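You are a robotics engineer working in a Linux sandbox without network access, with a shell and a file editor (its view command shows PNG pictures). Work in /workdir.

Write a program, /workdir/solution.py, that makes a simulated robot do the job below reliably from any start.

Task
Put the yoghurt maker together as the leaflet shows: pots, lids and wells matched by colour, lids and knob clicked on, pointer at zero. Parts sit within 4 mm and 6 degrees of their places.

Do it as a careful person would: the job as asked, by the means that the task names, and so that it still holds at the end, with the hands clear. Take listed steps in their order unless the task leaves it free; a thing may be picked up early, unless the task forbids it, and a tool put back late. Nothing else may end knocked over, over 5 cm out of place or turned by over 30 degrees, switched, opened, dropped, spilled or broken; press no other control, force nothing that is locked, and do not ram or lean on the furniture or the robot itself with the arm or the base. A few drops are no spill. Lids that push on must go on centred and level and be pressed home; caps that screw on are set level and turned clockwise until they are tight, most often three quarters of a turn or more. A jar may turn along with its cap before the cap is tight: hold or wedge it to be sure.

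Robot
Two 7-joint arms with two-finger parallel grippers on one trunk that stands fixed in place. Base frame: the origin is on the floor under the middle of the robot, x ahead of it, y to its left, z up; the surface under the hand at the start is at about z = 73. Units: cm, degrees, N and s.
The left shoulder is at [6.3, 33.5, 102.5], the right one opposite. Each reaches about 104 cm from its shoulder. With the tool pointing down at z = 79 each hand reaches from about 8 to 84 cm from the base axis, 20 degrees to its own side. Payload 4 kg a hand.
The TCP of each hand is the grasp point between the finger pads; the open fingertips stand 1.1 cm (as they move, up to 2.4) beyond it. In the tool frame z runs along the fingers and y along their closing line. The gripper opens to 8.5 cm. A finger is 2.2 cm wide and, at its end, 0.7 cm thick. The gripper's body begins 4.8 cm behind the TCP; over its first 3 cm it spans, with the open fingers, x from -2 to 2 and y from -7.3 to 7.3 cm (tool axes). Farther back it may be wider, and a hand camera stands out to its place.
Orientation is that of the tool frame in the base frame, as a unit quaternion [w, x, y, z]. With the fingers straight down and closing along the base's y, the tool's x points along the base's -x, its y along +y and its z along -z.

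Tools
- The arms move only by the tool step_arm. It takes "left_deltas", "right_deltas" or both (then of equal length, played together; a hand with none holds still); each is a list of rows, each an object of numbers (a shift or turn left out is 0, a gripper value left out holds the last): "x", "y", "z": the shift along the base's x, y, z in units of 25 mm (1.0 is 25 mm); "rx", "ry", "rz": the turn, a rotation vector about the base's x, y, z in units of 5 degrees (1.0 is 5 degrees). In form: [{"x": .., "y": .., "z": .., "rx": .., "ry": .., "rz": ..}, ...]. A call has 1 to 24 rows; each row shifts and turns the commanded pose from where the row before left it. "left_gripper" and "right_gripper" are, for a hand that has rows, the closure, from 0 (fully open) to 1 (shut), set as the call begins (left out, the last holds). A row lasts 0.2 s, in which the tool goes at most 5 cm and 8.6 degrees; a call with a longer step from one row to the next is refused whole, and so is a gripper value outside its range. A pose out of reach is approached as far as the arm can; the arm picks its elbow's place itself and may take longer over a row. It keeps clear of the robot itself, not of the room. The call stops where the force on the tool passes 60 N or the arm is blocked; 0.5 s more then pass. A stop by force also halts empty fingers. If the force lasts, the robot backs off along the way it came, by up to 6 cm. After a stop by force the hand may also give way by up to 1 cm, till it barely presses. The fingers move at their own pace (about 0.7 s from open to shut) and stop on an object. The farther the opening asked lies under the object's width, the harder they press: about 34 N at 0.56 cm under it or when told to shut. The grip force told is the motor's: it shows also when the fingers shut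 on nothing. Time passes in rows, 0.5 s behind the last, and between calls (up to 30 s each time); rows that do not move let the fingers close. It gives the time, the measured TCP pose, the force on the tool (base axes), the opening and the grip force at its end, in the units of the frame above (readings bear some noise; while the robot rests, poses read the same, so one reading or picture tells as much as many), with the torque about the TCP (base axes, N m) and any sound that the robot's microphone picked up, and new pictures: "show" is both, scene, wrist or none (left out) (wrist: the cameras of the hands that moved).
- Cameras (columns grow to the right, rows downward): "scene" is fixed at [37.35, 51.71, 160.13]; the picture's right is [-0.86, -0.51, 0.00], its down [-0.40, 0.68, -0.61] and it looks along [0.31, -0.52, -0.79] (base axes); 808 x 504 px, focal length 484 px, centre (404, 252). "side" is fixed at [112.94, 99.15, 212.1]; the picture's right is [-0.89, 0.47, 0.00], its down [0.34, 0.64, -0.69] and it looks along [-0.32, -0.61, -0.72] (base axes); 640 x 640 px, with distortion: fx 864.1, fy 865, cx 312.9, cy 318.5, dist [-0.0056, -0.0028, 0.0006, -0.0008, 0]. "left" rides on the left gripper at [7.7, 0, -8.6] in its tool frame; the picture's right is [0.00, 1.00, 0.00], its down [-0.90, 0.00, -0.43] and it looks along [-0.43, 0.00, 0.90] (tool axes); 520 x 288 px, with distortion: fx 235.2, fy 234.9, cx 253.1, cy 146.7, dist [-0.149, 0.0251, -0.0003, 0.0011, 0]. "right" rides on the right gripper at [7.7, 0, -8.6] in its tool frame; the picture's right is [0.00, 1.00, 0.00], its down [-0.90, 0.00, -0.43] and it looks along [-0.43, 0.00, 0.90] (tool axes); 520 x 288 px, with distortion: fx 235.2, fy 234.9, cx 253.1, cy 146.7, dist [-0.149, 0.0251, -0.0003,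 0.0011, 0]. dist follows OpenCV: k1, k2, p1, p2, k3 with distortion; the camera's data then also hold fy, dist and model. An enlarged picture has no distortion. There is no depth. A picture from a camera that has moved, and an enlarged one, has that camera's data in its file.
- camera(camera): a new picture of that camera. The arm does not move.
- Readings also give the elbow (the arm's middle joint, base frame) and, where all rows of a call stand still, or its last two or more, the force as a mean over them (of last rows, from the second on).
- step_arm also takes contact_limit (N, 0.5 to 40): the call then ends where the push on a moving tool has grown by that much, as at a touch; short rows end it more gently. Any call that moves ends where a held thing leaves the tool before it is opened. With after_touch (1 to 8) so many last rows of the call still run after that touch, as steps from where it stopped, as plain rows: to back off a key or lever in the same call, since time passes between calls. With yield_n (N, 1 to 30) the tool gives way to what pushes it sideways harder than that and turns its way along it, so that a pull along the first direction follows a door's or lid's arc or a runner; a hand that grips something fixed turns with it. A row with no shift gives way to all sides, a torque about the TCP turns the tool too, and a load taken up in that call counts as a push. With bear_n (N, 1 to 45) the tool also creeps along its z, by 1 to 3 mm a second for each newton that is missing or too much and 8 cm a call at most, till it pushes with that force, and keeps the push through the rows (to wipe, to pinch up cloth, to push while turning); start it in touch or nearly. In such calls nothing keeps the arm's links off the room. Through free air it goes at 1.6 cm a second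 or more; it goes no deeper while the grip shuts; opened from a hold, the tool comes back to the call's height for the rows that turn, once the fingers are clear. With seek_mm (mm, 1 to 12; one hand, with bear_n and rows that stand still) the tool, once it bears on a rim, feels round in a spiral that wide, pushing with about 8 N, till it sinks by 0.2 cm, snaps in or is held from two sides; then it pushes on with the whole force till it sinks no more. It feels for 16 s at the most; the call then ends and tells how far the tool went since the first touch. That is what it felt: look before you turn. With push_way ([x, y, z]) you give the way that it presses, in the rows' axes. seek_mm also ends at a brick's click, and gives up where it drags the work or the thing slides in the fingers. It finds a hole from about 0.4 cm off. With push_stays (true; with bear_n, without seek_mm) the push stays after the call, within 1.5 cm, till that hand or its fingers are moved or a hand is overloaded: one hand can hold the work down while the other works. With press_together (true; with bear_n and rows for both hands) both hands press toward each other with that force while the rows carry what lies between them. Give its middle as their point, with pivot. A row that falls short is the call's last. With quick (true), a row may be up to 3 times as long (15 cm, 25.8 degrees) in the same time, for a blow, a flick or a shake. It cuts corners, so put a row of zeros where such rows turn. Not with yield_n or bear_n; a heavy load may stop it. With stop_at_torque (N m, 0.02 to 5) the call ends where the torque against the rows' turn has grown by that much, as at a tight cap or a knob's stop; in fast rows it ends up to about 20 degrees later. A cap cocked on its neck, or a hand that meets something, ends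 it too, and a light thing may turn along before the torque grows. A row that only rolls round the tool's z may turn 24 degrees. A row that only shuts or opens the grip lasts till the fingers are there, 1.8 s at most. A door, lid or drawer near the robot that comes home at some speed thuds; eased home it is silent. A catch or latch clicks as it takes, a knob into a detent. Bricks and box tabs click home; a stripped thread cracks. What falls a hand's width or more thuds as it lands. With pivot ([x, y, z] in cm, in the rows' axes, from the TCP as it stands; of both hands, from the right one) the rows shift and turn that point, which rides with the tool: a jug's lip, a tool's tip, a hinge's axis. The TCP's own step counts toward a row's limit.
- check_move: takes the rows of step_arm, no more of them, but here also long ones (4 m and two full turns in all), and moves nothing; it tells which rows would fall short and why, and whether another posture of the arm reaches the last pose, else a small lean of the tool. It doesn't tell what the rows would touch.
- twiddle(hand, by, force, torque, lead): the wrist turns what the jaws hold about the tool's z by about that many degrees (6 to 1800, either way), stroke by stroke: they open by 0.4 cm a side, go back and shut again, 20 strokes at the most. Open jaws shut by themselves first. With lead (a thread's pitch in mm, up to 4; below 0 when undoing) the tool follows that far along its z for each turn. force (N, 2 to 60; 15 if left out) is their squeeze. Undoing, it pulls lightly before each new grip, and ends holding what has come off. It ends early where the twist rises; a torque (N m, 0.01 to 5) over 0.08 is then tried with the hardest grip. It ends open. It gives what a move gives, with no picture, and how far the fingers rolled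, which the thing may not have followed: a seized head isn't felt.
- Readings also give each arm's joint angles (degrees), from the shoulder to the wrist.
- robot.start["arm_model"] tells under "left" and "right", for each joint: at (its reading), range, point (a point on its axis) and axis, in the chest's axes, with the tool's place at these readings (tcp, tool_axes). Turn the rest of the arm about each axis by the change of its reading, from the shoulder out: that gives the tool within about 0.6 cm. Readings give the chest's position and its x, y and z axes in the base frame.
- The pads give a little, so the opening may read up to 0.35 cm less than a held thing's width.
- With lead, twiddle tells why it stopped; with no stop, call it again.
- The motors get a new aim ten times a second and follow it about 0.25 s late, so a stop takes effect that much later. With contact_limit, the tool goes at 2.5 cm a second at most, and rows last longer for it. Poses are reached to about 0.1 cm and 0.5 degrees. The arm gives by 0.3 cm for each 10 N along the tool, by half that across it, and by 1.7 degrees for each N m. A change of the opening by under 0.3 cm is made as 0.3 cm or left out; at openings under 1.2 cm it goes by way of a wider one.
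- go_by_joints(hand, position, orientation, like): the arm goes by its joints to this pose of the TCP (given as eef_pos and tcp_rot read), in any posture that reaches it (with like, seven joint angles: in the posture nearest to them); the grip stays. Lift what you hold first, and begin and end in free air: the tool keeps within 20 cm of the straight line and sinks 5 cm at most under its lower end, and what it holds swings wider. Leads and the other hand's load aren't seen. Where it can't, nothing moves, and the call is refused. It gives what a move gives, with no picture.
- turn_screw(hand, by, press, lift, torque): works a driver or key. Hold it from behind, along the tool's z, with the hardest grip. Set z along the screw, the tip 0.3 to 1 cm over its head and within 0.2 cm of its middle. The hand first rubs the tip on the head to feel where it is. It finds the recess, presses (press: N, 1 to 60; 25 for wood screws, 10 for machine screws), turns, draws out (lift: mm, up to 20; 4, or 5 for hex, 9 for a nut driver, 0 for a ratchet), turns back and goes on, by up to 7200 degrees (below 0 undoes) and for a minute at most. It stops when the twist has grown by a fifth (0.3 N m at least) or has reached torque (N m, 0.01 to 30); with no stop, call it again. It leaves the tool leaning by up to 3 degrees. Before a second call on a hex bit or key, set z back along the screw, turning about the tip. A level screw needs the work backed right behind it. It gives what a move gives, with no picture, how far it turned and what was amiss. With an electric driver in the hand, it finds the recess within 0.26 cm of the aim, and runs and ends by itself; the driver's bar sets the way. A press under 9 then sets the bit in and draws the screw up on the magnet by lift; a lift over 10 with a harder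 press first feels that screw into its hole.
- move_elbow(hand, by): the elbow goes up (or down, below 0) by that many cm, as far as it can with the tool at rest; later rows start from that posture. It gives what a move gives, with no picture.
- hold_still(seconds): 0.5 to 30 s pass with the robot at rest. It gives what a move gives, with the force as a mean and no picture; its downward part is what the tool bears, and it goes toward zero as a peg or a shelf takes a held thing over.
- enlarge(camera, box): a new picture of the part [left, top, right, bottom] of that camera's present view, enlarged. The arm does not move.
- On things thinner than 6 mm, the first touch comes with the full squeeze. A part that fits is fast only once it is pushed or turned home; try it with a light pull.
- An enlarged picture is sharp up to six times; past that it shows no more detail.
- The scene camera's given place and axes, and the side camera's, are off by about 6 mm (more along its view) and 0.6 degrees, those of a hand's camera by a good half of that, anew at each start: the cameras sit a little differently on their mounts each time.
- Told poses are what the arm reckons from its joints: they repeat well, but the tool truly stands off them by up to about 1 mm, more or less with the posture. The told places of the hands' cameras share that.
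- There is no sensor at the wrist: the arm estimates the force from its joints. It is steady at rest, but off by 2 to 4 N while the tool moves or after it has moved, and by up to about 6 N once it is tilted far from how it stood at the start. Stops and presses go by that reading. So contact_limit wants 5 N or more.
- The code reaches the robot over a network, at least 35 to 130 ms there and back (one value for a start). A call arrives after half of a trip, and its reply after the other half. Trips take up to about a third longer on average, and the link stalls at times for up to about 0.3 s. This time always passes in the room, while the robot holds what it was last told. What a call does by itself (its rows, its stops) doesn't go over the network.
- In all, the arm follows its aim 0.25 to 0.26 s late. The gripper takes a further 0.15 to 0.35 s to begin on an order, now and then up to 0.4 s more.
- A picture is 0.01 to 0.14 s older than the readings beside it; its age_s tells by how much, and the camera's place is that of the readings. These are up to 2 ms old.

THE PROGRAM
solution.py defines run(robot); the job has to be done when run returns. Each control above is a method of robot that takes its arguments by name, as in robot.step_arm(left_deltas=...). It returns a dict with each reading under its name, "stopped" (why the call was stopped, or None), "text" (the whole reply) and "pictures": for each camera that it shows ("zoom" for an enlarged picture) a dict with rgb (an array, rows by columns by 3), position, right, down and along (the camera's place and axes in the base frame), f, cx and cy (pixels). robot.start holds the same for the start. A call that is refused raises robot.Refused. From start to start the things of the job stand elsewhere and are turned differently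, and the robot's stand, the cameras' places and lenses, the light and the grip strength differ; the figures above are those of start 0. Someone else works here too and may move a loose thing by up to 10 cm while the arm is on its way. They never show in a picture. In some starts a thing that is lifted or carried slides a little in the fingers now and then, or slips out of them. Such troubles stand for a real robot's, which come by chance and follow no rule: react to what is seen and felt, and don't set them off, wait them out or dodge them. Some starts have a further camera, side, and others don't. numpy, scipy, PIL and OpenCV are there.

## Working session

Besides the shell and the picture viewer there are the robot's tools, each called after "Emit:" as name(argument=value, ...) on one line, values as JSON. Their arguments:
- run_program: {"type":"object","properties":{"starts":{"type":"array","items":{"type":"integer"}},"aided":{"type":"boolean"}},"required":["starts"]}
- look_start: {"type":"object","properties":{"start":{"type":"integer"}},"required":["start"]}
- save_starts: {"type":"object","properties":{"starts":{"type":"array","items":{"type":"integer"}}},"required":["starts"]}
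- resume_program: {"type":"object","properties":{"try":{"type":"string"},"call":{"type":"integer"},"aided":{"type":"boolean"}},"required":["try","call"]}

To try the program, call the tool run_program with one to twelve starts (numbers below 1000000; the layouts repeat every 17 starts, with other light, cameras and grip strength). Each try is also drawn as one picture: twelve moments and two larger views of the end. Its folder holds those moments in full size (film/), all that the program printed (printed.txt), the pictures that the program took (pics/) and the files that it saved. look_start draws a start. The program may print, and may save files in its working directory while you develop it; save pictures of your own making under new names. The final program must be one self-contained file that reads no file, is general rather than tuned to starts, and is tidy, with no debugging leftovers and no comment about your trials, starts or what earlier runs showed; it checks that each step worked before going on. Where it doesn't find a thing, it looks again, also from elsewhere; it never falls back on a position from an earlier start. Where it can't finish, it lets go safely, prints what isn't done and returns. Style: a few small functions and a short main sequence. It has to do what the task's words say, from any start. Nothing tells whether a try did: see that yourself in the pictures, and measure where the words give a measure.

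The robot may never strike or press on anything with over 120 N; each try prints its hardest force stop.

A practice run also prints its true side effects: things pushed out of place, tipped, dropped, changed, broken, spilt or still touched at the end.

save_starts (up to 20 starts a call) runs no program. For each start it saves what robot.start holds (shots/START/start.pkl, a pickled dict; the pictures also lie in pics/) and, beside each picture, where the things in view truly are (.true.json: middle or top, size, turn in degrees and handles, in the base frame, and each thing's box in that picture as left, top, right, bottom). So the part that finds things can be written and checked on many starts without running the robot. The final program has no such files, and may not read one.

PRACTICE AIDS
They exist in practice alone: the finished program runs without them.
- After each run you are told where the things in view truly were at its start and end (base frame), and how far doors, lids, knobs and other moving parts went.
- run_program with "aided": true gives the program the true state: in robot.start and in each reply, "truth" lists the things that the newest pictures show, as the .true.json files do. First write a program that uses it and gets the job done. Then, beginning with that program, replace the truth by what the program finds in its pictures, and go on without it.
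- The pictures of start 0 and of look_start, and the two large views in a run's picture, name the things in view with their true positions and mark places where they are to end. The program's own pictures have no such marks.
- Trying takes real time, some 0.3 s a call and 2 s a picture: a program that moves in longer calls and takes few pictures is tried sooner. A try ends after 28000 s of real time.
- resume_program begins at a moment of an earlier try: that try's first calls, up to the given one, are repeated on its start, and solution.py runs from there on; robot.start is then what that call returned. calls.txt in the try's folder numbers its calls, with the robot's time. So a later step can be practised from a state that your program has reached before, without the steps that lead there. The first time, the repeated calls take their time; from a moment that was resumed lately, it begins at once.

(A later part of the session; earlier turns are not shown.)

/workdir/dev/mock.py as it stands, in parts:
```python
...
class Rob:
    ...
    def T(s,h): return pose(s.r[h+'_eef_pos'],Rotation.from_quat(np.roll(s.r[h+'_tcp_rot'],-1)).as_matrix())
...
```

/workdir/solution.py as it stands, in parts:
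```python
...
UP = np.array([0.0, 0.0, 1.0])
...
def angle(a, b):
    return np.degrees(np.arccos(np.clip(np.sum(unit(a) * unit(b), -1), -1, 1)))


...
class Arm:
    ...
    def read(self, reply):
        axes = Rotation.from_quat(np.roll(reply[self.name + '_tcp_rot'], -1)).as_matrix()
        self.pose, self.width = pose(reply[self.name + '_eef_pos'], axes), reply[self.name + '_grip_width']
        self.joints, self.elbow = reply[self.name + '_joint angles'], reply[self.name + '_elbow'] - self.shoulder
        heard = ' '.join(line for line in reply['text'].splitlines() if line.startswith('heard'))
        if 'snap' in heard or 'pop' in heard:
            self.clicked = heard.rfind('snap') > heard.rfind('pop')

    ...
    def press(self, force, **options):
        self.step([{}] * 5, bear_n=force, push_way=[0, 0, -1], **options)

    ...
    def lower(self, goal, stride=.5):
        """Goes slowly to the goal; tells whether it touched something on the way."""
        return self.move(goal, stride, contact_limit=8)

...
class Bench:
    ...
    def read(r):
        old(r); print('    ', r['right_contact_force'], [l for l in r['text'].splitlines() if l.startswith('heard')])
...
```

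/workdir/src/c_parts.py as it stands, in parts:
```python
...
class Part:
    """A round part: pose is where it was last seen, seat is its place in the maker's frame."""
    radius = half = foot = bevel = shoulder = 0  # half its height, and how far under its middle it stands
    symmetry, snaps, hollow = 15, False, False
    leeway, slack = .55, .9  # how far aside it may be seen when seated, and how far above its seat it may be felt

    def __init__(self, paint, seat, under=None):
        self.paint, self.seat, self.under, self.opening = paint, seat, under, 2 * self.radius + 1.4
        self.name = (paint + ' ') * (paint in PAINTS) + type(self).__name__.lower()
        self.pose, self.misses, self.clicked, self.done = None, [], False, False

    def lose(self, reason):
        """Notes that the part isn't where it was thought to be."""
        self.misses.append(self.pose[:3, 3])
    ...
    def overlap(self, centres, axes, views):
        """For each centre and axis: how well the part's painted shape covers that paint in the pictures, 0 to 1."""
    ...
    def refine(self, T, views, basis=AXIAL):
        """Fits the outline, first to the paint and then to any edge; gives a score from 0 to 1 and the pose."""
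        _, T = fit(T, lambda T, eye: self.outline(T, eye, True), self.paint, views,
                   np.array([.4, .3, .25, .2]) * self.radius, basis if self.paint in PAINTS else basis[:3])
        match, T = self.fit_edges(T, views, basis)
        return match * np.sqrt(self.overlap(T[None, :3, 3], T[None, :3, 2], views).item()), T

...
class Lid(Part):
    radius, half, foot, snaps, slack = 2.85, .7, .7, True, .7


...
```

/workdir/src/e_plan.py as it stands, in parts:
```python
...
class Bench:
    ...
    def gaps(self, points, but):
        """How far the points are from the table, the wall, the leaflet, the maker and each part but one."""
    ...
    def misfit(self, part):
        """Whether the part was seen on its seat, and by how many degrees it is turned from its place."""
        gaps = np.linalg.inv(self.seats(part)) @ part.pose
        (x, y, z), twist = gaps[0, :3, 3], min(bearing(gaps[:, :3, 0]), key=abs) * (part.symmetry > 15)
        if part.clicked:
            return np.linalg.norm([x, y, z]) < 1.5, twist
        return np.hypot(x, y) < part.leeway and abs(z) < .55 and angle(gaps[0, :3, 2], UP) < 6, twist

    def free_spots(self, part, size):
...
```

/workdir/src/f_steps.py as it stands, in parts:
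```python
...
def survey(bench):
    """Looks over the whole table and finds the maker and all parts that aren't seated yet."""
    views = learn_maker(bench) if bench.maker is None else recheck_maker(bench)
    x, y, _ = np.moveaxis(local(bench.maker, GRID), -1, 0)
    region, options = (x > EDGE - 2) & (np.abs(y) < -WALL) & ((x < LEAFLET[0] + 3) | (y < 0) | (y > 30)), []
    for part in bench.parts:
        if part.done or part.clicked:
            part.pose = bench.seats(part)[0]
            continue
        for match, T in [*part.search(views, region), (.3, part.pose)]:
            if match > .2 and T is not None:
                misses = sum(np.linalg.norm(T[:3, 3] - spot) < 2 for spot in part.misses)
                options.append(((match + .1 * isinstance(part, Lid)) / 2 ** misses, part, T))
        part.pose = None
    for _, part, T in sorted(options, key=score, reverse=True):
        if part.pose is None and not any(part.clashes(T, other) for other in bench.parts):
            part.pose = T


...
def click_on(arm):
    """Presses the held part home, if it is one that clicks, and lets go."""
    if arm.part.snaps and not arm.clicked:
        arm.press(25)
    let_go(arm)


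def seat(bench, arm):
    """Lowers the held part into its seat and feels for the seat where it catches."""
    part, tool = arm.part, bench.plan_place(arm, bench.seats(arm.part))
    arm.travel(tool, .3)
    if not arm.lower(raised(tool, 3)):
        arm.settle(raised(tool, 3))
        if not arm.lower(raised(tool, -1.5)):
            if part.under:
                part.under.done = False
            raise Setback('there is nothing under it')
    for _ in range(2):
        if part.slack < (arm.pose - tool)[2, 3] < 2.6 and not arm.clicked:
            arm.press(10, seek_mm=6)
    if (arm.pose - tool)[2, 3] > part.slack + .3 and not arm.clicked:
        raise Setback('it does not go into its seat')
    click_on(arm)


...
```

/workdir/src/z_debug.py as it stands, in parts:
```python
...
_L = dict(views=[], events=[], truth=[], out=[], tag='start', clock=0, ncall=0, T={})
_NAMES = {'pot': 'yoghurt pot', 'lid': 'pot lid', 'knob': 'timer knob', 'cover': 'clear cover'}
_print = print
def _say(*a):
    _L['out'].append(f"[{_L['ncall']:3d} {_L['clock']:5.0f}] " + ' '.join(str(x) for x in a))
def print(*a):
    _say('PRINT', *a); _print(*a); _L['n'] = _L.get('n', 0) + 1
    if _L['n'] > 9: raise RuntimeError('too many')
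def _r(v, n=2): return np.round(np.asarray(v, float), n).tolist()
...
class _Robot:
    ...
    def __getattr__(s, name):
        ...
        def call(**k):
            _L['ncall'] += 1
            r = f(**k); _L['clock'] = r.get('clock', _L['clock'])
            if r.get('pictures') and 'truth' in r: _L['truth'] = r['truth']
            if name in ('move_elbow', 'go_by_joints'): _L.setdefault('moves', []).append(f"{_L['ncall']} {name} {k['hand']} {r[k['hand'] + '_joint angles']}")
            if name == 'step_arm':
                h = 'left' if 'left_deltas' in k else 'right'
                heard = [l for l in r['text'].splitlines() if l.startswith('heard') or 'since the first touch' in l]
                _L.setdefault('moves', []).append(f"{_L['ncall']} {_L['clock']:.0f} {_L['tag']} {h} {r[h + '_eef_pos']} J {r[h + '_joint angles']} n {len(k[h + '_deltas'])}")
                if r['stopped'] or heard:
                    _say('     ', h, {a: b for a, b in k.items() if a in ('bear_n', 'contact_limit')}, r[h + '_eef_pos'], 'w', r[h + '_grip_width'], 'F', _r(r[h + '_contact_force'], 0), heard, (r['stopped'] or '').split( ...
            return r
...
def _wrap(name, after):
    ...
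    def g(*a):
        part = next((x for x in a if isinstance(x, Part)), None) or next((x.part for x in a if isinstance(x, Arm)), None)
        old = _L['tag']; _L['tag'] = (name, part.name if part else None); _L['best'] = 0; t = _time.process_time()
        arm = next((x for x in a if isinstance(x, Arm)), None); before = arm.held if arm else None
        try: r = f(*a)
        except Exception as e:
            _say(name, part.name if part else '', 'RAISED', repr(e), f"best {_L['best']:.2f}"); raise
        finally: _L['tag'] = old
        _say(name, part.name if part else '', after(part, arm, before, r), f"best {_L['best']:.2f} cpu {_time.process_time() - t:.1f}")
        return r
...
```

```bash
cd /workdir; python - <<'EOF'
def sub(path, old, new, count=1):
    s = open(path).read()
    assert s.count(old) >= 1, (path, old)
    open(path, 'w').write(s.replace(old, new, count))
P='src/c_parts.py'
sub(P, "return match * np.sqrt(self.overlap(T[None, :3, 3], T[None, :3, 2], views).item()), T", "return match * self.overlap(T[None, :3, 3], T[None, :3, 2], views).item() ** self.vividness, T")
sub(P, '''    symmetry, snaps, hollow = 15, False, False
''', '''    symmetry, snaps, hollow = 15, False, False
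    vividness = .5  # how much its paint counts beside its edges when it is looked for
''')
sub(P, 'radius, half, foot, snaps, slack = 2.85, .7, .7, True, .7', 'radius, half, foot, snaps, slack, vividness = 2.85, .7, .7, True, .55, 1')
F='src/f_steps.py'
sub(F, '.1 * isinstance(part, Lid)', '.15 * isinstance(part, Lid)')
sub(F, '''    for _ in range(2):
        if part.slack < (arm.pose - tool)[2, 3] < 2.6 and not arm.clicked:
            arm.press(10, seek_mm=6)
''', '''    for options in ({}, {'seek_mm': 6}, {'seek_mm': 6}):
        if part.slack < (arm.pose - tool)[2, 3] < 2.6 and not arm.clicked:
            arm.press(10, **options)
''')
sub(F, '''    if arm.part.snaps and not arm.clicked:
        arm.press(25)
''', '''    for force in (25, 28):
        if arm.part.snaps and not arm.clicked:
            arm.press(force)
''')
sub('src/e_plan.py', '''        return np.hypot(x, y) < part.leeway and abs(z) < .55 and angle(gaps[0, :3, 2], UP) < 6, twist
''', '''        level = angle(gaps[0, :3, 2], UP) < (22 if part.snaps else 6)  # a press levels a cocked lid
        return np.hypot(x, y) < part.leeway and abs(z) < .65 and level, twist
''')
D='src/z_debug.py'
sub(D, '''            r = f(**k); _L['clock']''', '''            if name == 'step_arm' and _DROP and _L['tag'][0] == 'seat' and _L.get('drop') is not None and 'contact_limit' not in k and 'bear_n' not in k:
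                h = 'left' if 'left_deltas' in k else 'right'; rows = k[h + '_deltas']
                if _L['drop'] < len(rows):
                    n = _L['drop']; _L['drop'] = None
                    if n: f(**{h + '_deltas': rows[:n]})
                    r = f(**{h + '_deltas': rows[n:n + 3], h + '_gripper': .1}); _say('DROP', _L['tag'][1], r[h + '_eef_pos'], r['text'].count('thud'))
                    k = {h + '_deltas': [{}], h + '_gripper': 1.0}
                else: _L['drop'] -= len(rows)
            r = f(**k); _L['clock']''')
sub(D, "_print = print\n", "_print = print\n_DROP = 0\n_RNG = np.random.default_rng()\n")
sub(D, '''    if _L['n'] > 9: raise RuntimeError('too many')''', '''    if _DROP and 'bench' in _L:
        b = _L['bench']; p = next((p for p in b.parts if not p.done), None)
        if p and b.doubt >= 4:
            _say('GIVEUP', p.name, [t for t in _L['truth'] if t['name'] == _NAMES[type(p).__name__.lower()]][:0]); raise RuntimeError('gave up')
    elif _L['n'] > 9: raise RuntimeError('too many')''')
sub(D, '''        try: r = f(*a)
''', '''        if name == 'seat': _L['drop'] = int(_RNG.integers(1, 13)) if _RNG.uniform() < _DROP and not _L['bench'].doubt else None
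        try: r = f(*a)
''')
sub(D, "if r['stopped'] or heard:", "if r['stopped'] or heard or 'bear_n' in k:")
sub(D, "if a in ('bear_n', 'contact_limit')", "if a in ('bear_n', 'contact_limit', 'seek_mm')")
sub(D, "def print(*a):\n    _say('PRINT', *a); _print(*a);", "def print(*a):\n    _say('PRINT', *a); (_DROP and 'again' in a[0]) or _print(*a);")
EOF
sed -i "s/seeks',sum(\"'bear_n': 10\" in l/seeks',sum('seek_mm' in l/" dev/lg.py
cat > dev/build.sh <<'EOF'
#!/bin/sh
# build.sh [final | drop P]
cd /workdir
if [ "$1" = final ]; then cat src/[a-y]_*.py > solution.py; else cat src/[a-z]_*.py > solution.py; fi
if [ "$1" = drop ]; then sed -i "s/^_DROP = 0/_DROP = $2/" solution.py; fi
python -c "import ast;ast.parse(open('solution.py').read())" && wc -l solution.py
EOF
dev/build.sh drop .4; OMP_NUM_THREADS=1 python dev/mock.py 1 3 2>&1 | tail -8
```

```text
1154 solution.py
    _say('GIVEUP', p.name, [t for t in _L['truth'] if t['name'] == _NAMES[type(p).__name__.lower()]][:0]); raise RuntimeError('gave up')
                                                                                                           ^^^^^^^^^^^^^^^^^^^^^^^^^^^^^
RuntimeError: gave up

{'dial': 0, 'press_home': 3, 'set_aside': 0}
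== 2
The yoghurt maker is put together.
{'dial': 2, 'press_home': 3, 'set_aside': 0}
```

Emit:
run_program(starts=[35,36,39,40,43,45,49,50], aided=true)

```text
start 35: the program ran to its end; ended at 1059 s after 630 calls; force stops 0; side effects: none; picture: runs/024_start35/film.png
truly, at the start (base frame, cm): yoghurt pot middle [75.3, -18.0, 76.4], turned -150.0 degrees; yoghurt pot middle [61.8, -35.1, 77.9], turned -84.0 degrees; yoghurt pot middle [66.8, -12.6, 77.9], turned 108.0 degrees; yoghurt pot middle [56.5, -14.5, 77.9], turned -90.0 degrees; yoghurt pot middle [56.5, -23.0, 77.9], turned -90.0 degrees; yoghurt pot middle [70.8, -33.1, 77.9], turned -135.0 degrees; clear cover middle [51.1, 44.9, 79.7], turned -80.0 degrees; pot lid middle [50.1, 23.9, 75.2], turned 77.0 degrees; pot lid middle [46.5, -14.5, 75.2], turned -90.0 degrees; pot lid middle [46.5, -23.0, 75.2], turned -90.0 degrees; pot lid middle [58.3, 24.7, 75.2], turned -90.0 degrees; pot lid middle [66.9, 32.3, 75.2], turned -92.0 degrees; pot lid middle [50.8, -35.6, 75.2], turned 64.0 degrees; timer knob middle [43.8, 22.1, 75.4], turned 178.0 degrees; yoghurt maker base middle [56.1, 5.5, 76.7], turned -90.0 degrees; yoghurt maker board middle [55.0, 5.5, 73.7], turned -90.0 degrees
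truly, at the end (base frame, cm): yoghurt pot middle [62.4, 13.6, 80.5], turned -89.0 degrees; yoghurt pot middle [62.4, 5.6, 80.5], turned -38.0 degrees; yoghurt pot middle [62.5, -2.4, 80.5], turned 139.0 degrees; yoghurt pot middle [54.7, 13.5, 80.5], turned -90.0 degrees; yoghurt pot middle [54.6, 5.5, 80.5], turned -91.0 degrees; yoghurt pot middle [54.6, -2.4, 80.5], turned -105.0 degrees; clear cover middle [58.6, 5.7, 82.3], turned -90.0 degrees; pot lid middle [62.4, 13.6, 83.5], turned -160.0 degrees; pot lid middle [62.4, 5.6, 83.5], turned 1.0 degrees; pot lid middle [62.5, -2.4, 83.5], turned -88.0 degrees; pot lid middle [54.7, 13.5, 83.5], turned 164.0 degrees; pot lid middle [54.6, 5.5, 83.5], turned -138.0 degrees; pot lid middle [54.6, -2.4, 83.5], turned 109.0 degrees; timer knob middle [46.9, -2.0, 78.1], turned -90.0 degrees
The yoghurt maker is put together.

start 36: the program ran to its end; ended at 894 s after 566 calls; force stops 0; side effects: none; picture: runs/024_start36/film.png
truly, at the start (base frame, cm): yoghurt pot middle [62.7, -38.6, 77.9], turned -123.0 degrees; yoghurt pot middle [50.2, -51.4, 77.9], turned 33.0 degrees; yoghurt pot middle [60.5, -29.5, 77.9], turned -90.0 degrees; yoghurt pot middle [51.5, -29.5, 77.9], turned -90.0 degrees; yoghurt pot middle [51.5, -38.0, 77.9], turned -90.0 degrees; yoghurt pot middle [64.2, -46.8, 77.9], turned -98.0 degrees; clear cover middle [45.4, 26.4, 79.7], turned 15.0 degrees; pot lid middle [44.4, 9.7, 75.2], turned -90.0 degrees; pot lid middle [43.8, -29.1, 75.2], turned 3.0 degrees; pot lid middle [41.5, -38.0, 75.2], turned -90.0 degrees; pot lid middle [53.3, 9.7, 75.2], turned -90.0 degrees; pot lid middle [62.2, 9.7, 75.2], turned -90.0 degrees; pot lid middle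 [41.5, -46.5, 75.2], turned -90.0 degrees; timer knob middle [35.3, -5.0, 75.4], turned -8.0 degrees; yoghurt maker base middle [51.1, -9.5, 76.7], turned -90.0 degrees; yoghurt maker board middle [50.0, -9.5, 73.7], turned -90.0 degrees
truly, at the end (base frame, cm): yoghurt pot middle [57.4, -1.6, 80.5], turned -11.0 degrees; yoghurt pot middle [57.4, -9.6, 80.5], turned 152.0 degrees; yoghurt pot middle [57.4, -17.6, 80.5], turned -45.0 degrees; yoghurt pot middle [49.5, -9.4, 87.4], turned -47.0 degrees; yoghurt pot middle [49.6, -9.6, 80.5], turned 0.0 degrees; yoghurt pot middle [49.6, -17.6, 80.5], turned -68.0 degrees; clear cover middle [45.4, 26.4, 79.7], turned 15.0 degrees; pot lid middle [57.4, -1.6, 83.5], turned -138.0 degrees; pot lid middle [57.4, -9.6, 83.5], turned 95.0 degrees; pot lid middle [57.4, -17.6, 83.5], turned 2.0 degrees; pot lid middle [53.5, 9.9, 75.2], turned -89.0 degrees; pot lid middle [62.2, 9.7, 75.2], turned -90.0 degrees; pot lid middle [41.5, -46.5, 75.2], turned -90.0 degrees; timer knob middle [35.3, -5.0, 75.4], turned -8.0 degrees; yoghurt maker base middle [51.1, -9.5, 76.7], turned -90.0 degrees; yoghurt maker board middle [50.0, -9.5, 73.7], turned -90.0 degrees
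st recent call last):
  File "solution.py", line 1148, in run
    try: _run(_Robot(robot))
         ~~~~^^^^^^^^^^^^^^^
  File "solution.py", line 1036, in run
    print(f'{part.name}: {reason}; looking again')
    ~~~~~^^^^^^^^^^^^^^^^^^^^^^^^^^^^^^^^^^^^^^^^^
  File "solution.py", line 1059, in print
    _say('GIVEUP', p.name, [t for t in _L['truth'] if t['name'] == _NAMES[type(p).__name__.lower()]][:0]); raise RuntimeError('gave up')
                                                                                                           ^^^^^^^^^^^^^^^^^^^^^^^^^^^^^
RuntimeError: gave up

start 39: the program ran to its end; ended at 521 s after 303 calls; force stops 0; side effects: none; picture: runs/024_start39/film.png
truly, at the start (base frame, cm): yoghurt pot middle [79.2, -21.4, 76.4], turned -12.0 degrees; yoghurt pot middle [59.2, -29.1, 77.9], turned -90.0 degrees; yoghurt pot middle [79.8, -7.2, 76.9], turned 123.0 degrees; yoghurt pot middle [61.5, -9.5, 77.9], turned -90.0 degrees; yoghurt pot middle [59.8, -18.6, 77.9], turned 85.0 degrees; yoghurt pot middle [74.9, -31.2, 77.9], turned 5.0 degrees; clear cover middle [57.0, 47.6, 79.7], turned -10.0 degrees; pot lid middle [54.5, 31.3, 75.2], turned -93.0 degrees; pot lid middle [53.6, -8.5, 75.2], turned 115.0 degrees; pot lid middle [51.5, -18.0, 75.2], turned -90.0 degrees; pot lid middle [63.3, 29.7, 75.2], turned -90.0 degrees; pot lid middle [72.2, 29.7, 75.2], turned -90.0 degrees; pot lid middle [50.5, -30.0, 75.2], turned 50.0 degrees; timer knob middle [45.2, 15.3, 75.4], turned -26.0 degrees; yoghurt maker base middle [61.1, 10.5, 76.7], turned -90.0 degrees; yoghurt maker board middle [60.0, 10.5, 73.7], turned -90.0 degrees
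truly, at the end (base frame, cm): yoghurt pot middle [67.5, 18.6, 80.5], turned 78.0 degrees; yoghurt pot middle [67.4, 10.6, 80.5], turned -107.0 degrees; yoghurt pot middle [67.4, 2.5, 80.5], turned -147.0 degrees; yoghurt pot middle [61.5, -9.5, 77.9], turned -90.0 degrees; yoghurt pot middle [59.8, -18.6, 77.9], turned 85.0 degrees; yoghurt pot middle [74.9, -31.2, 77.9], turned 5.0 degrees; clear cover middle [57.0, 47.6, 79.7], turned -10.0 degrees; pot lid middle [54.5, 31.3, 75.2], turned -93.0 degrees; pot lid middle [53.6, -8.5, 75.2], turned 115.0 degrees; pot lid middle [55.5, -5.6, 76.4], turned 179.0 degrees; pot lid middle [63.3, 29.7, 75.2], turned -90.0 degrees; pot lid middle [72.2, 29.7, 75.2], turned -90.0 degrees; pot lid middle [50.5, -30.0, 75.2], turned 50.0 degrees; timer knob middle [45.2, 15.3, 75.4], turned -26.0 degrees; yoghurt maker base middle [61.1, 10.5, 76.7], turned -90.0 degrees; yoghurt maker board middle [60.0, 10.5, 73.7], turned -90.0 degrees
st recent call last):
  File "solution.py", line 1148, in run
    try: _run(_Robot(robot))
         ~~~~^^^^^^^^^^^^^^^
  File "solution.py", line 1036, in run
    print(f'{part.name}: {reason}; looking again')
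    ~~~~~^^^^^^^^^^^^^^^^^^^^^^^^^^^^^^^^^^^^^^^^^
  File "solution.py", line 1059, in print
    _say('GIVEUP', p.name, [t for t in _L['truth'] if t['name'] == _NAMES[type(p).__name__.lower()]][:0]); raise RuntimeError('gave up')
                                                                                                           ^^^^^^^^^^^^^^^^^^^^^^^^^^^^^
RuntimeError: gave up

start 40: the program ran to its end; ended at 943 s after 591 calls; force stops 0; side effects: none; picture: runs/024_start40/film.png
truly, at the start (base frame, cm): yoghurt pot middle [64.8, -23.2, 77.9], turned 84.0 degrees; yoghurt pot middle [52.3, -34.9, 77.9], turned 120.0 degrees; yoghurt pot middle [69.5, -8.9, 76.4], turned 53.0 degrees; yoghurt pot middle [51.5, -14.5, 77.9], turned -90.0 degrees; yoghurt pot middle [51.5, -23.0, 77.9], turned -90.0 degrees; yoghurt pot middle [63.0, -32.7, 77.9], turned 46.0 degrees; clear cover middle [51.2, 41.3, 79.7], turned -178.0 degrees; pot lid middle [44.4, 24.7, 75.2], turned -90.0 degrees; pot lid middle [41.5, -14.5, 75.2], turned -90.0 degrees; pot lid middle [41.5, -23.0, 75.2], turned -90.0 degrees; pot lid middle [54.1, 25.9, 75.2], turned -17.0 degrees; pot lid middle [62.2, 24.7, 75.2], turned -90.0 degrees; pot lid middle [43.0, -31.2, 75.2], turned 38.0 degrees; timer knob middle [33.6, 30.1, 75.4], turned 17.0 degrees; yoghurt maker base middle [51.1, 5.5, 76.7], turned -90.0 degrees; yoghurt maker board middle [50.0, 5.5, 73.7], turned -90.0 degrees
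truly, at the end (base frame, cm): yoghurt pot middle [57.3, 13.6, 80.5], turned 104.0 degrees; yoghurt pot middle [57.4, 5.5, 80.5], turned 180.0 degrees; yoghurt pot middle [57.4, -2.5, 80.5], turned 22.0 degrees; yoghurt pot middle [49.5, 13.5, 80.5], turned -77.0 degrees; yoghurt pot middle [49.6, 5.4, 80.5], turned -90.0 degrees; yoghurt pot middle [49.6, -2.5, 80.5], turned 75.0 degrees; clear cover middle [51.2, 41.3, 79.7], turned -178.0 degrees; pot lid middle [57.3, 13.6, 83.5], turned -90.0 degrees; pot lid middle [57.4, 5.5, 83.5], turned -103.0 degrees; pot lid middle [57.4, -2.5, 83.5], turned -113.0 degrees; pot lid middle [54.1, 25.9, 75.2], turned -17.0 degrees; pot lid middle [53.5, 9.4, 79.7], turned 116.0 degrees; pot lid middle [49.6, -2.5, 83.5], turned 41.0 degrees; timer knob middle [33.6, 30.1, 75.4], turned 17.0 degrees; yoghurt maker base middle [51.1, 5.5, 76.7], turned -90.0 degrees; yoghurt maker board middle [50.0, 5.5, 73.7], turned -90.0 degrees
st recent call last):
  File "solution.py", line 1148, in run
    try: _run(_Robot(robot))
         ~~~~^^^^^^^^^^^^^^^
  File "solution.py", line 1036, in run
    print(f'{part.name}: {reason}; looking again')
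    ~~~~~^^^^^^^^^^^^^^^^^^^^^^^^^^^^^^^^^^^^^^^^^
  File "solution.py", line 1059, in print
    _say('GIVEUP', p.name, [t for t in _L['truth'] if t['name'] == _NAMES[type(p).__name__.lower()]][:0]); raise RuntimeError('gave up')
                                                                                                           ^^^^^^^^^^^^^^^^^^^^^^^^^^^^^
RuntimeError: gave up

start 43: the program ran to its end; ended at 1038 s after 647 calls; force stops 0; side effects: none; picture: runs/024_start43/film.png
truly, at the start (base frame, cm): yoghurt pot middle [71.4, -40.6, 76.4], turned -44.0 degrees; yoghurt pot middle [51.5, -46.5, 77.9], turned -90.0 degrees; yoghurt pot middle [69.2, -23.1, 76.4], turned 25.0 degrees; yoghurt pot middle [51.5, -29.5, 77.9], turned -90.0 degrees; yoghurt pot middle [51.5, -38.0, 77.9], turned -90.0 degrees; yoghurt pot middle [60.5, -46.5, 77.9], turned -90.0 degrees; clear cover middle [42.6, 28.3, 79.7], turned -92.0 degrees; pot lid middle [44.4, 9.7, 75.2], turned -90.0 degrees; pot lid middle [41.5, -29.5, 75.2], turned -90.0 degrees; pot lid middle [41.5, -38.0, 75.2], turned -90.0 degrees; pot lid middle [53.3, 9.7, 75.2], turned -90.0 degrees; pot lid middle [62.2, 9.7, 75.2], turned -90.0 degrees; pot lid middle [41.5, -46.5, 75.2], turned -90.0 degrees; timer knob middle [35.9, 5.4, 75.4], turned -15.0 degrees; yoghurt maker base middle [51.1, -9.5, 76.7], turned -90.0 degrees; yoghurt maker board middle [50.0, -9.5, 73.7], turned -90.0 degrees
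truly, at the end (base frame, cm): yoghurt pot middle [57.4, -1.4, 80.5], turned -16.0 degrees; yoghurt pot middle [57.4, -9.5, 80.5], turned 16.0 degrees; yoghurt pot middle [57.3, -17.5, 80.5], turned -35.0 degrees; yoghurt pot middle [49.6, -1.5, 80.5], turned -78.0 degrees; yoghurt pot middle [49.6, -9.6, 80.5], turned 0.0 degrees; yoghurt pot middle [49.6, -17.6, 80.5], turned -146.0 degrees; clear cover middle [53.5, -9.6, 82.3], turned -90.0 degrees; pot lid middle [57.4, -1.4, 83.5], turned -90.0 degrees; pot lid middle [57.4, -9.5, 83.5], turned -45.0 degrees; pot lid middle [57.3, -17.5, 83.5], turned 0.0 degrees; pot lid middle [49.6, -1.5, 83.5], turned -91.0 degrees; pot lid middle [49.6, -9.6, 83.5], turned -89.0 degrees; pot lid middle [49.6, -17.6, 83.5], turned 2.0 degrees; timer knob middle [41.9, -17.0, 78.1], turned -90.0 degrees; yoghurt maker base middle [51.1, -9.5, 76.7], turned -90.0 degrees; yoghurt maker board middle [50.0, -9.5, 73.7], turned -90.0 degrees
The yoghurt maker is put together.

start 45: the program ran to its end; ended at 511 s after 291 calls; force stops 0; side effects: none; picture: runs/024_start45/film.png
truly, at the start (base frame, cm): yoghurt pot middle [64.8, -28.9, 77.9], turned 60.0 degrees; yoghurt pot middle [48.8, -49.5, 75.7], turned 176.0 degrees; yoghurt pot middle [60.3, -18.4, 77.9], turned -91.0 degrees; yoghurt pot middle [53.3, -18.9, 77.9], turned -94.0 degrees; yoghurt pot middle [52.6, -28.7, 77.9], turned 39.0 degrees; yoghurt pot middle [60.5, -36.5, 77.9], turned -90.0 degrees; clear cover middle [44.2, 38.6, 79.7], turned 86.0 degrees; pot lid middle [40.7, 21.1, 75.2], turned -180.0 degrees; pot lid middle [44.8, -19.6, 75.2], turned 94.0 degrees; pot lid middle [41.5, -28.0, 75.2], turned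 -90.0 degrees; pot lid middle [53.3, 19.7, 75.2], turned -90.0 degrees; pot lid middle [62.2, 19.7, 75.2], turned -90.0 degrees; pot lid middle [38.5, -42.4, 75.2], turned 61.0 degrees; timer knob middle [35.8, 14.3, 75.4], turned 100.0 degrees; yoghurt maker base middle [51.1, 0.5, 76.7], turned -90.0 degrees; yoghurt maker board middle [50.0, 0.5, 73.7], turned -90.0 degrees
truly, at the end (base frame, cm): yoghurt pot middle [57.3, 8.5, 80.5], turned 90.0 degrees; yoghurt pot middle [57.5, 0.5, 80.5], turned 177.0 degrees; yoghurt pot middle [57.5, -7.5, 80.5], turned -60.0 degrees; yoghurt pot middle [53.3, -18.9, 77.9], turned -94.0 degrees; yoghurt pot middle [52.6, -28.7, 77.9], turned 39.0 degrees; yoghurt pot middle [60.5, -36.5, 77.9], turned -90.0 degrees; clear cover middle [44.2, 38.6, 79.7], turned 86.0 degrees; pot lid middle [40.7, 21.1, 75.2], turned -180.0 degrees; pot lid middle [44.8, -19.6, 75.2], turned 94.0 degrees; pot lid middle [50.0, -14.6, 76.7], turned 114.0 degrees; pot lid middle [53.3, 19.7, 75.2], turned -90.0 degrees; pot lid middle [62.2, 19.7, 75.2], turned -90.0 degrees; pot lid middle [38.5, -42.4, 75.2], turned 61.0 degrees; timer knob middle [35.8, 14.3, 75.4], turned 100.0 degrees; yoghurt maker base middle [51.1, 0.5, 76.7], turned -90.0 degrees; yoghurt maker board middle [50.0, 0.5, 73.7], turned -90.0 degrees
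st recent call last):
  File "solution.py", line 1148, in run
    try: _run(_Robot(robot))
         ~~~~^^^^^^^^^^^^^^^
  File "solution.py", line 1036, in run
    print(f'{part.name}: {reason}; looking again')
    ~~~~~^^^^^^^^^^^^^^^^^^^^^^^^^^^^^^^^^^^^^^^^^
  File "solution.py", line 1059, in print
    _say('GIVEUP', p.name, [t for t in _L['truth'] if t['name'] == _NAMES[type(p).__name__.lower()]][:0]); raise RuntimeError('gave up')
                                                                                                           ^^^^^^^^^^^^^^^^^^^^^^^^^^^^^
RuntimeError: gave up

start 49: the program ran to its end; ended at 690 s after 386 calls; force stops 0; side effects: none; picture: runs/024_start49/film.png
truly, at the start (base frame, cm): yoghurt pot middle [73.2, -19.1, 75.7], turned 89.0 degrees; yoghurt pot middle [51.5, -29.8, 77.9], turned 19.0 degrees; yoghurt pot middle [65.2, -8.5, 77.9], turned 62.0 degrees; yoghurt pot middle [51.5, -9.5, 77.9], turned -90.0 degrees; yoghurt pot middle [51.5, -18.0, 77.9], turned -90.0 degrees; yoghurt pot middle [65.3, -26.5, 77.9], turned 179.0 degrees; clear cover middle [49.7, 51.8, 79.7], turned -5.0 degrees; pot lid middle [44.4, 29.7, 75.2], turned -90.0 degrees; pot lid middle [41.5, -9.5, 75.2], turned -90.0 degrees; pot lid middle [39.0, -20.1, 75.2], turned -107.0 degrees; pot lid middle [53.3, 29.7, 75.2], turned -90.0 degrees; pot lid middle [57.6, 37.6, 75.2], turned -179.0 degrees; pot lid middle [41.6, -29.9, 75.2], turned 15.0 degrees; timer knob middle [34.6, 29.7, 75.4], turned -61.0 degrees; yoghurt maker base middle [51.1, 10.5, 76.7], turned -90.0 degrees; yoghurt maker board middle [50.0, 10.5, 73.7], turned -90.0 degrees
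truly, at the end (base frame, cm): yoghurt pot middle [57.4, 18.4, 80.5], turned 90.0 degrees; yoghurt pot middle [57.4, 10.5, 80.5], turned 19.0 degrees; yoghurt pot middle [57.4, 2.5, 80.5], turned 118.0 degrees; yoghurt pot middle [51.5, -9.5, 77.9], turned -90.0 degrees; yoghurt pot middle [51.5, -18.0, 77.9], turned -90.0 degrees; yoghurt pot middle [65.3, -26.5, 77.9], turned 179.0 degrees; clear cover middle [49.7, 51.8, 79.7], turned -5.0 degrees; pot lid middle [44.4, 29.7, 75.2], turned -90.0 degrees; pot lid middle [41.5, -9.4, 75.2], turned -90.0 degrees; pot lid middle [44.0, -14.1, 76.0], turned -105.0 degrees; pot lid middle [53.3, 29.7, 75.2], turned -90.0 degrees; pot lid middle [57.6, 37.6, 75.2], turned -179.0 degrees; pot lid middle [41.6, -29.9, 75.2], turned 15.0 degrees; timer knob middle [34.6, 29.7, 75.4], turned -61.0 degrees; yoghurt maker base middle [51.1, 10.5, 76.7], turned -90.0 degrees; yoghurt maker board middle [50.0, 10.5, 73.7], turned -90.0 degrees
st recent call last):
  File "solution.py", line 1148, in run
    try: _run(_Robot(robot))
         ~~~~^^^^^^^^^^^^^^^
  File "solution.py", line 1036, in run
    print(f'{part.name}: {reason}; looking again')
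    ~~~~~^^^^^^^^^^^^^^^^^^^^^^^^^^^^^^^^^^^^^^^^^
  File "solution.py", line 1059, in print
    _say('GIVEUP', p.name, [t for t in _L['truth'] if t['name'] == _NAMES[type(p).__name__.lower()]][:0]); raise RuntimeError('gave up')
                                                                                                           ^^^^^^^^^^^^^^^^^^^^^^^^^^^^^
RuntimeError: gave up

start 50: the program ran to its end; ended at 953 s after 480 calls; force stops 0; side effects: none; picture: runs/024_start50/film.png
truly, at the start (base frame, cm): yoghurt pot middle [69.8, -27.7, 77.0], turned -127.0 degrees; yoghurt pot middle [51.5, -31.5, 77.9], turned -90.0 degrees; yoghurt pot middle [60.9, -18.1, 77.9], turned 140.0 degrees; yoghurt pot middle [51.5, -14.5, 77.9], turned -90.0 degrees; yoghurt pot middle [51.5, -23.0, 77.9], turned -90.0 degrees; yoghurt pot middle [61.7, -37.4, 77.9], turned 15.0 degrees; clear cover middle [50.1, 47.2, 79.7], turned 38.0 degrees; pot lid middle [44.8, 27.0, 75.2], turned 99.0 degrees; pot lid middle [41.5, -14.5, 75.2], turned -90.0 degrees; pot lid middle [41.5, -23.0, 75.2], turned -90.0 degrees; pot lid middle [53.3, 24.7, 75.2], turned -90.0 degrees; pot lid middle [63.9, 26.8, 75.2], turned -125.0 degrees; pot lid middle [42.5, -36.7, 75.2], turned -160.0 degrees; timer knob middle [34.6, 21.9, 75.4], turned 85.0 degrees; yoghurt maker base middle [51.1, 5.5, 76.7], turned -90.0 degrees; yoghurt maker board middle [50.0, 5.5, 73.7], turned -90.0 degrees
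truly, at the end (base frame, cm): yoghurt pot middle [57.4, 13.5, 80.5], turned -68.0 degrees; yoghurt pot middle [57.5, 5.5, 80.5], turned -89.0 degrees; yoghurt pot middle [57.4, -2.4, 80.5], turned -146.0 degrees; yoghurt pot middle [51.5, -14.5, 77.9], turned -90.0 degrees; yoghurt pot middle [51.5, -23.0, 77.9], turned -90.0 degrees; yoghurt pot middle [61.7, -37.4, 77.9], turned 15.0 degrees; clear cover middle [50.1, 47.2, 79.7], turned 38.0 degrees; pot lid middle [44.8, 27.0, 75.2], turned 99.0 degrees; pot lid middle [41.5, -14.5, 75.2], turned -90.0 degrees; pot lid middle [61.6, 36.4, 75.2], turned 130.0 degrees; pot lid middle [53.3, 24.7, 75.2], turned -90.0 degrees; pot lid middle [63.9, 26.8, 75.2], turned -125.0 degrees; pot lid middle [42.5, -36.7, 75.2], turned -160.0 degrees; timer knob middle [34.6, 21.9, 75.4], turned 85.0 degrees; yoghurt maker base middle [51.1, 5.5, 76.7], turned -90.0 degrees; yoghurt maker leaflet middle [83.8, 21.4, 86.3], turned -81.0 degrees
st recent call last):
  File "solution.py", line 1148, in run
    try: _run(_Robot(robot))
         ~~~~^^^^^^^^^^^^^^^
  File "solution.py", line 1036, in run
    print(f'{part.name}: {reason}; looking again')
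    ~~~~~^^^^^^^^^^^^^^^^^^^^^^^^^^^^^^^^^^^^^^^^^
  File "solution.py", line 1059, in print
    _say('GIVEUP', p.name, [t for t in _L['truth'] if t['name'] == _NAMES[type(p).__name__.lower()]][:0]); raise RuntimeError('gave up')
                                                                                                           ^^^^^^^^^^^^^^^^^^^^^^^^^^^^^
RuntimeError: gave up
```

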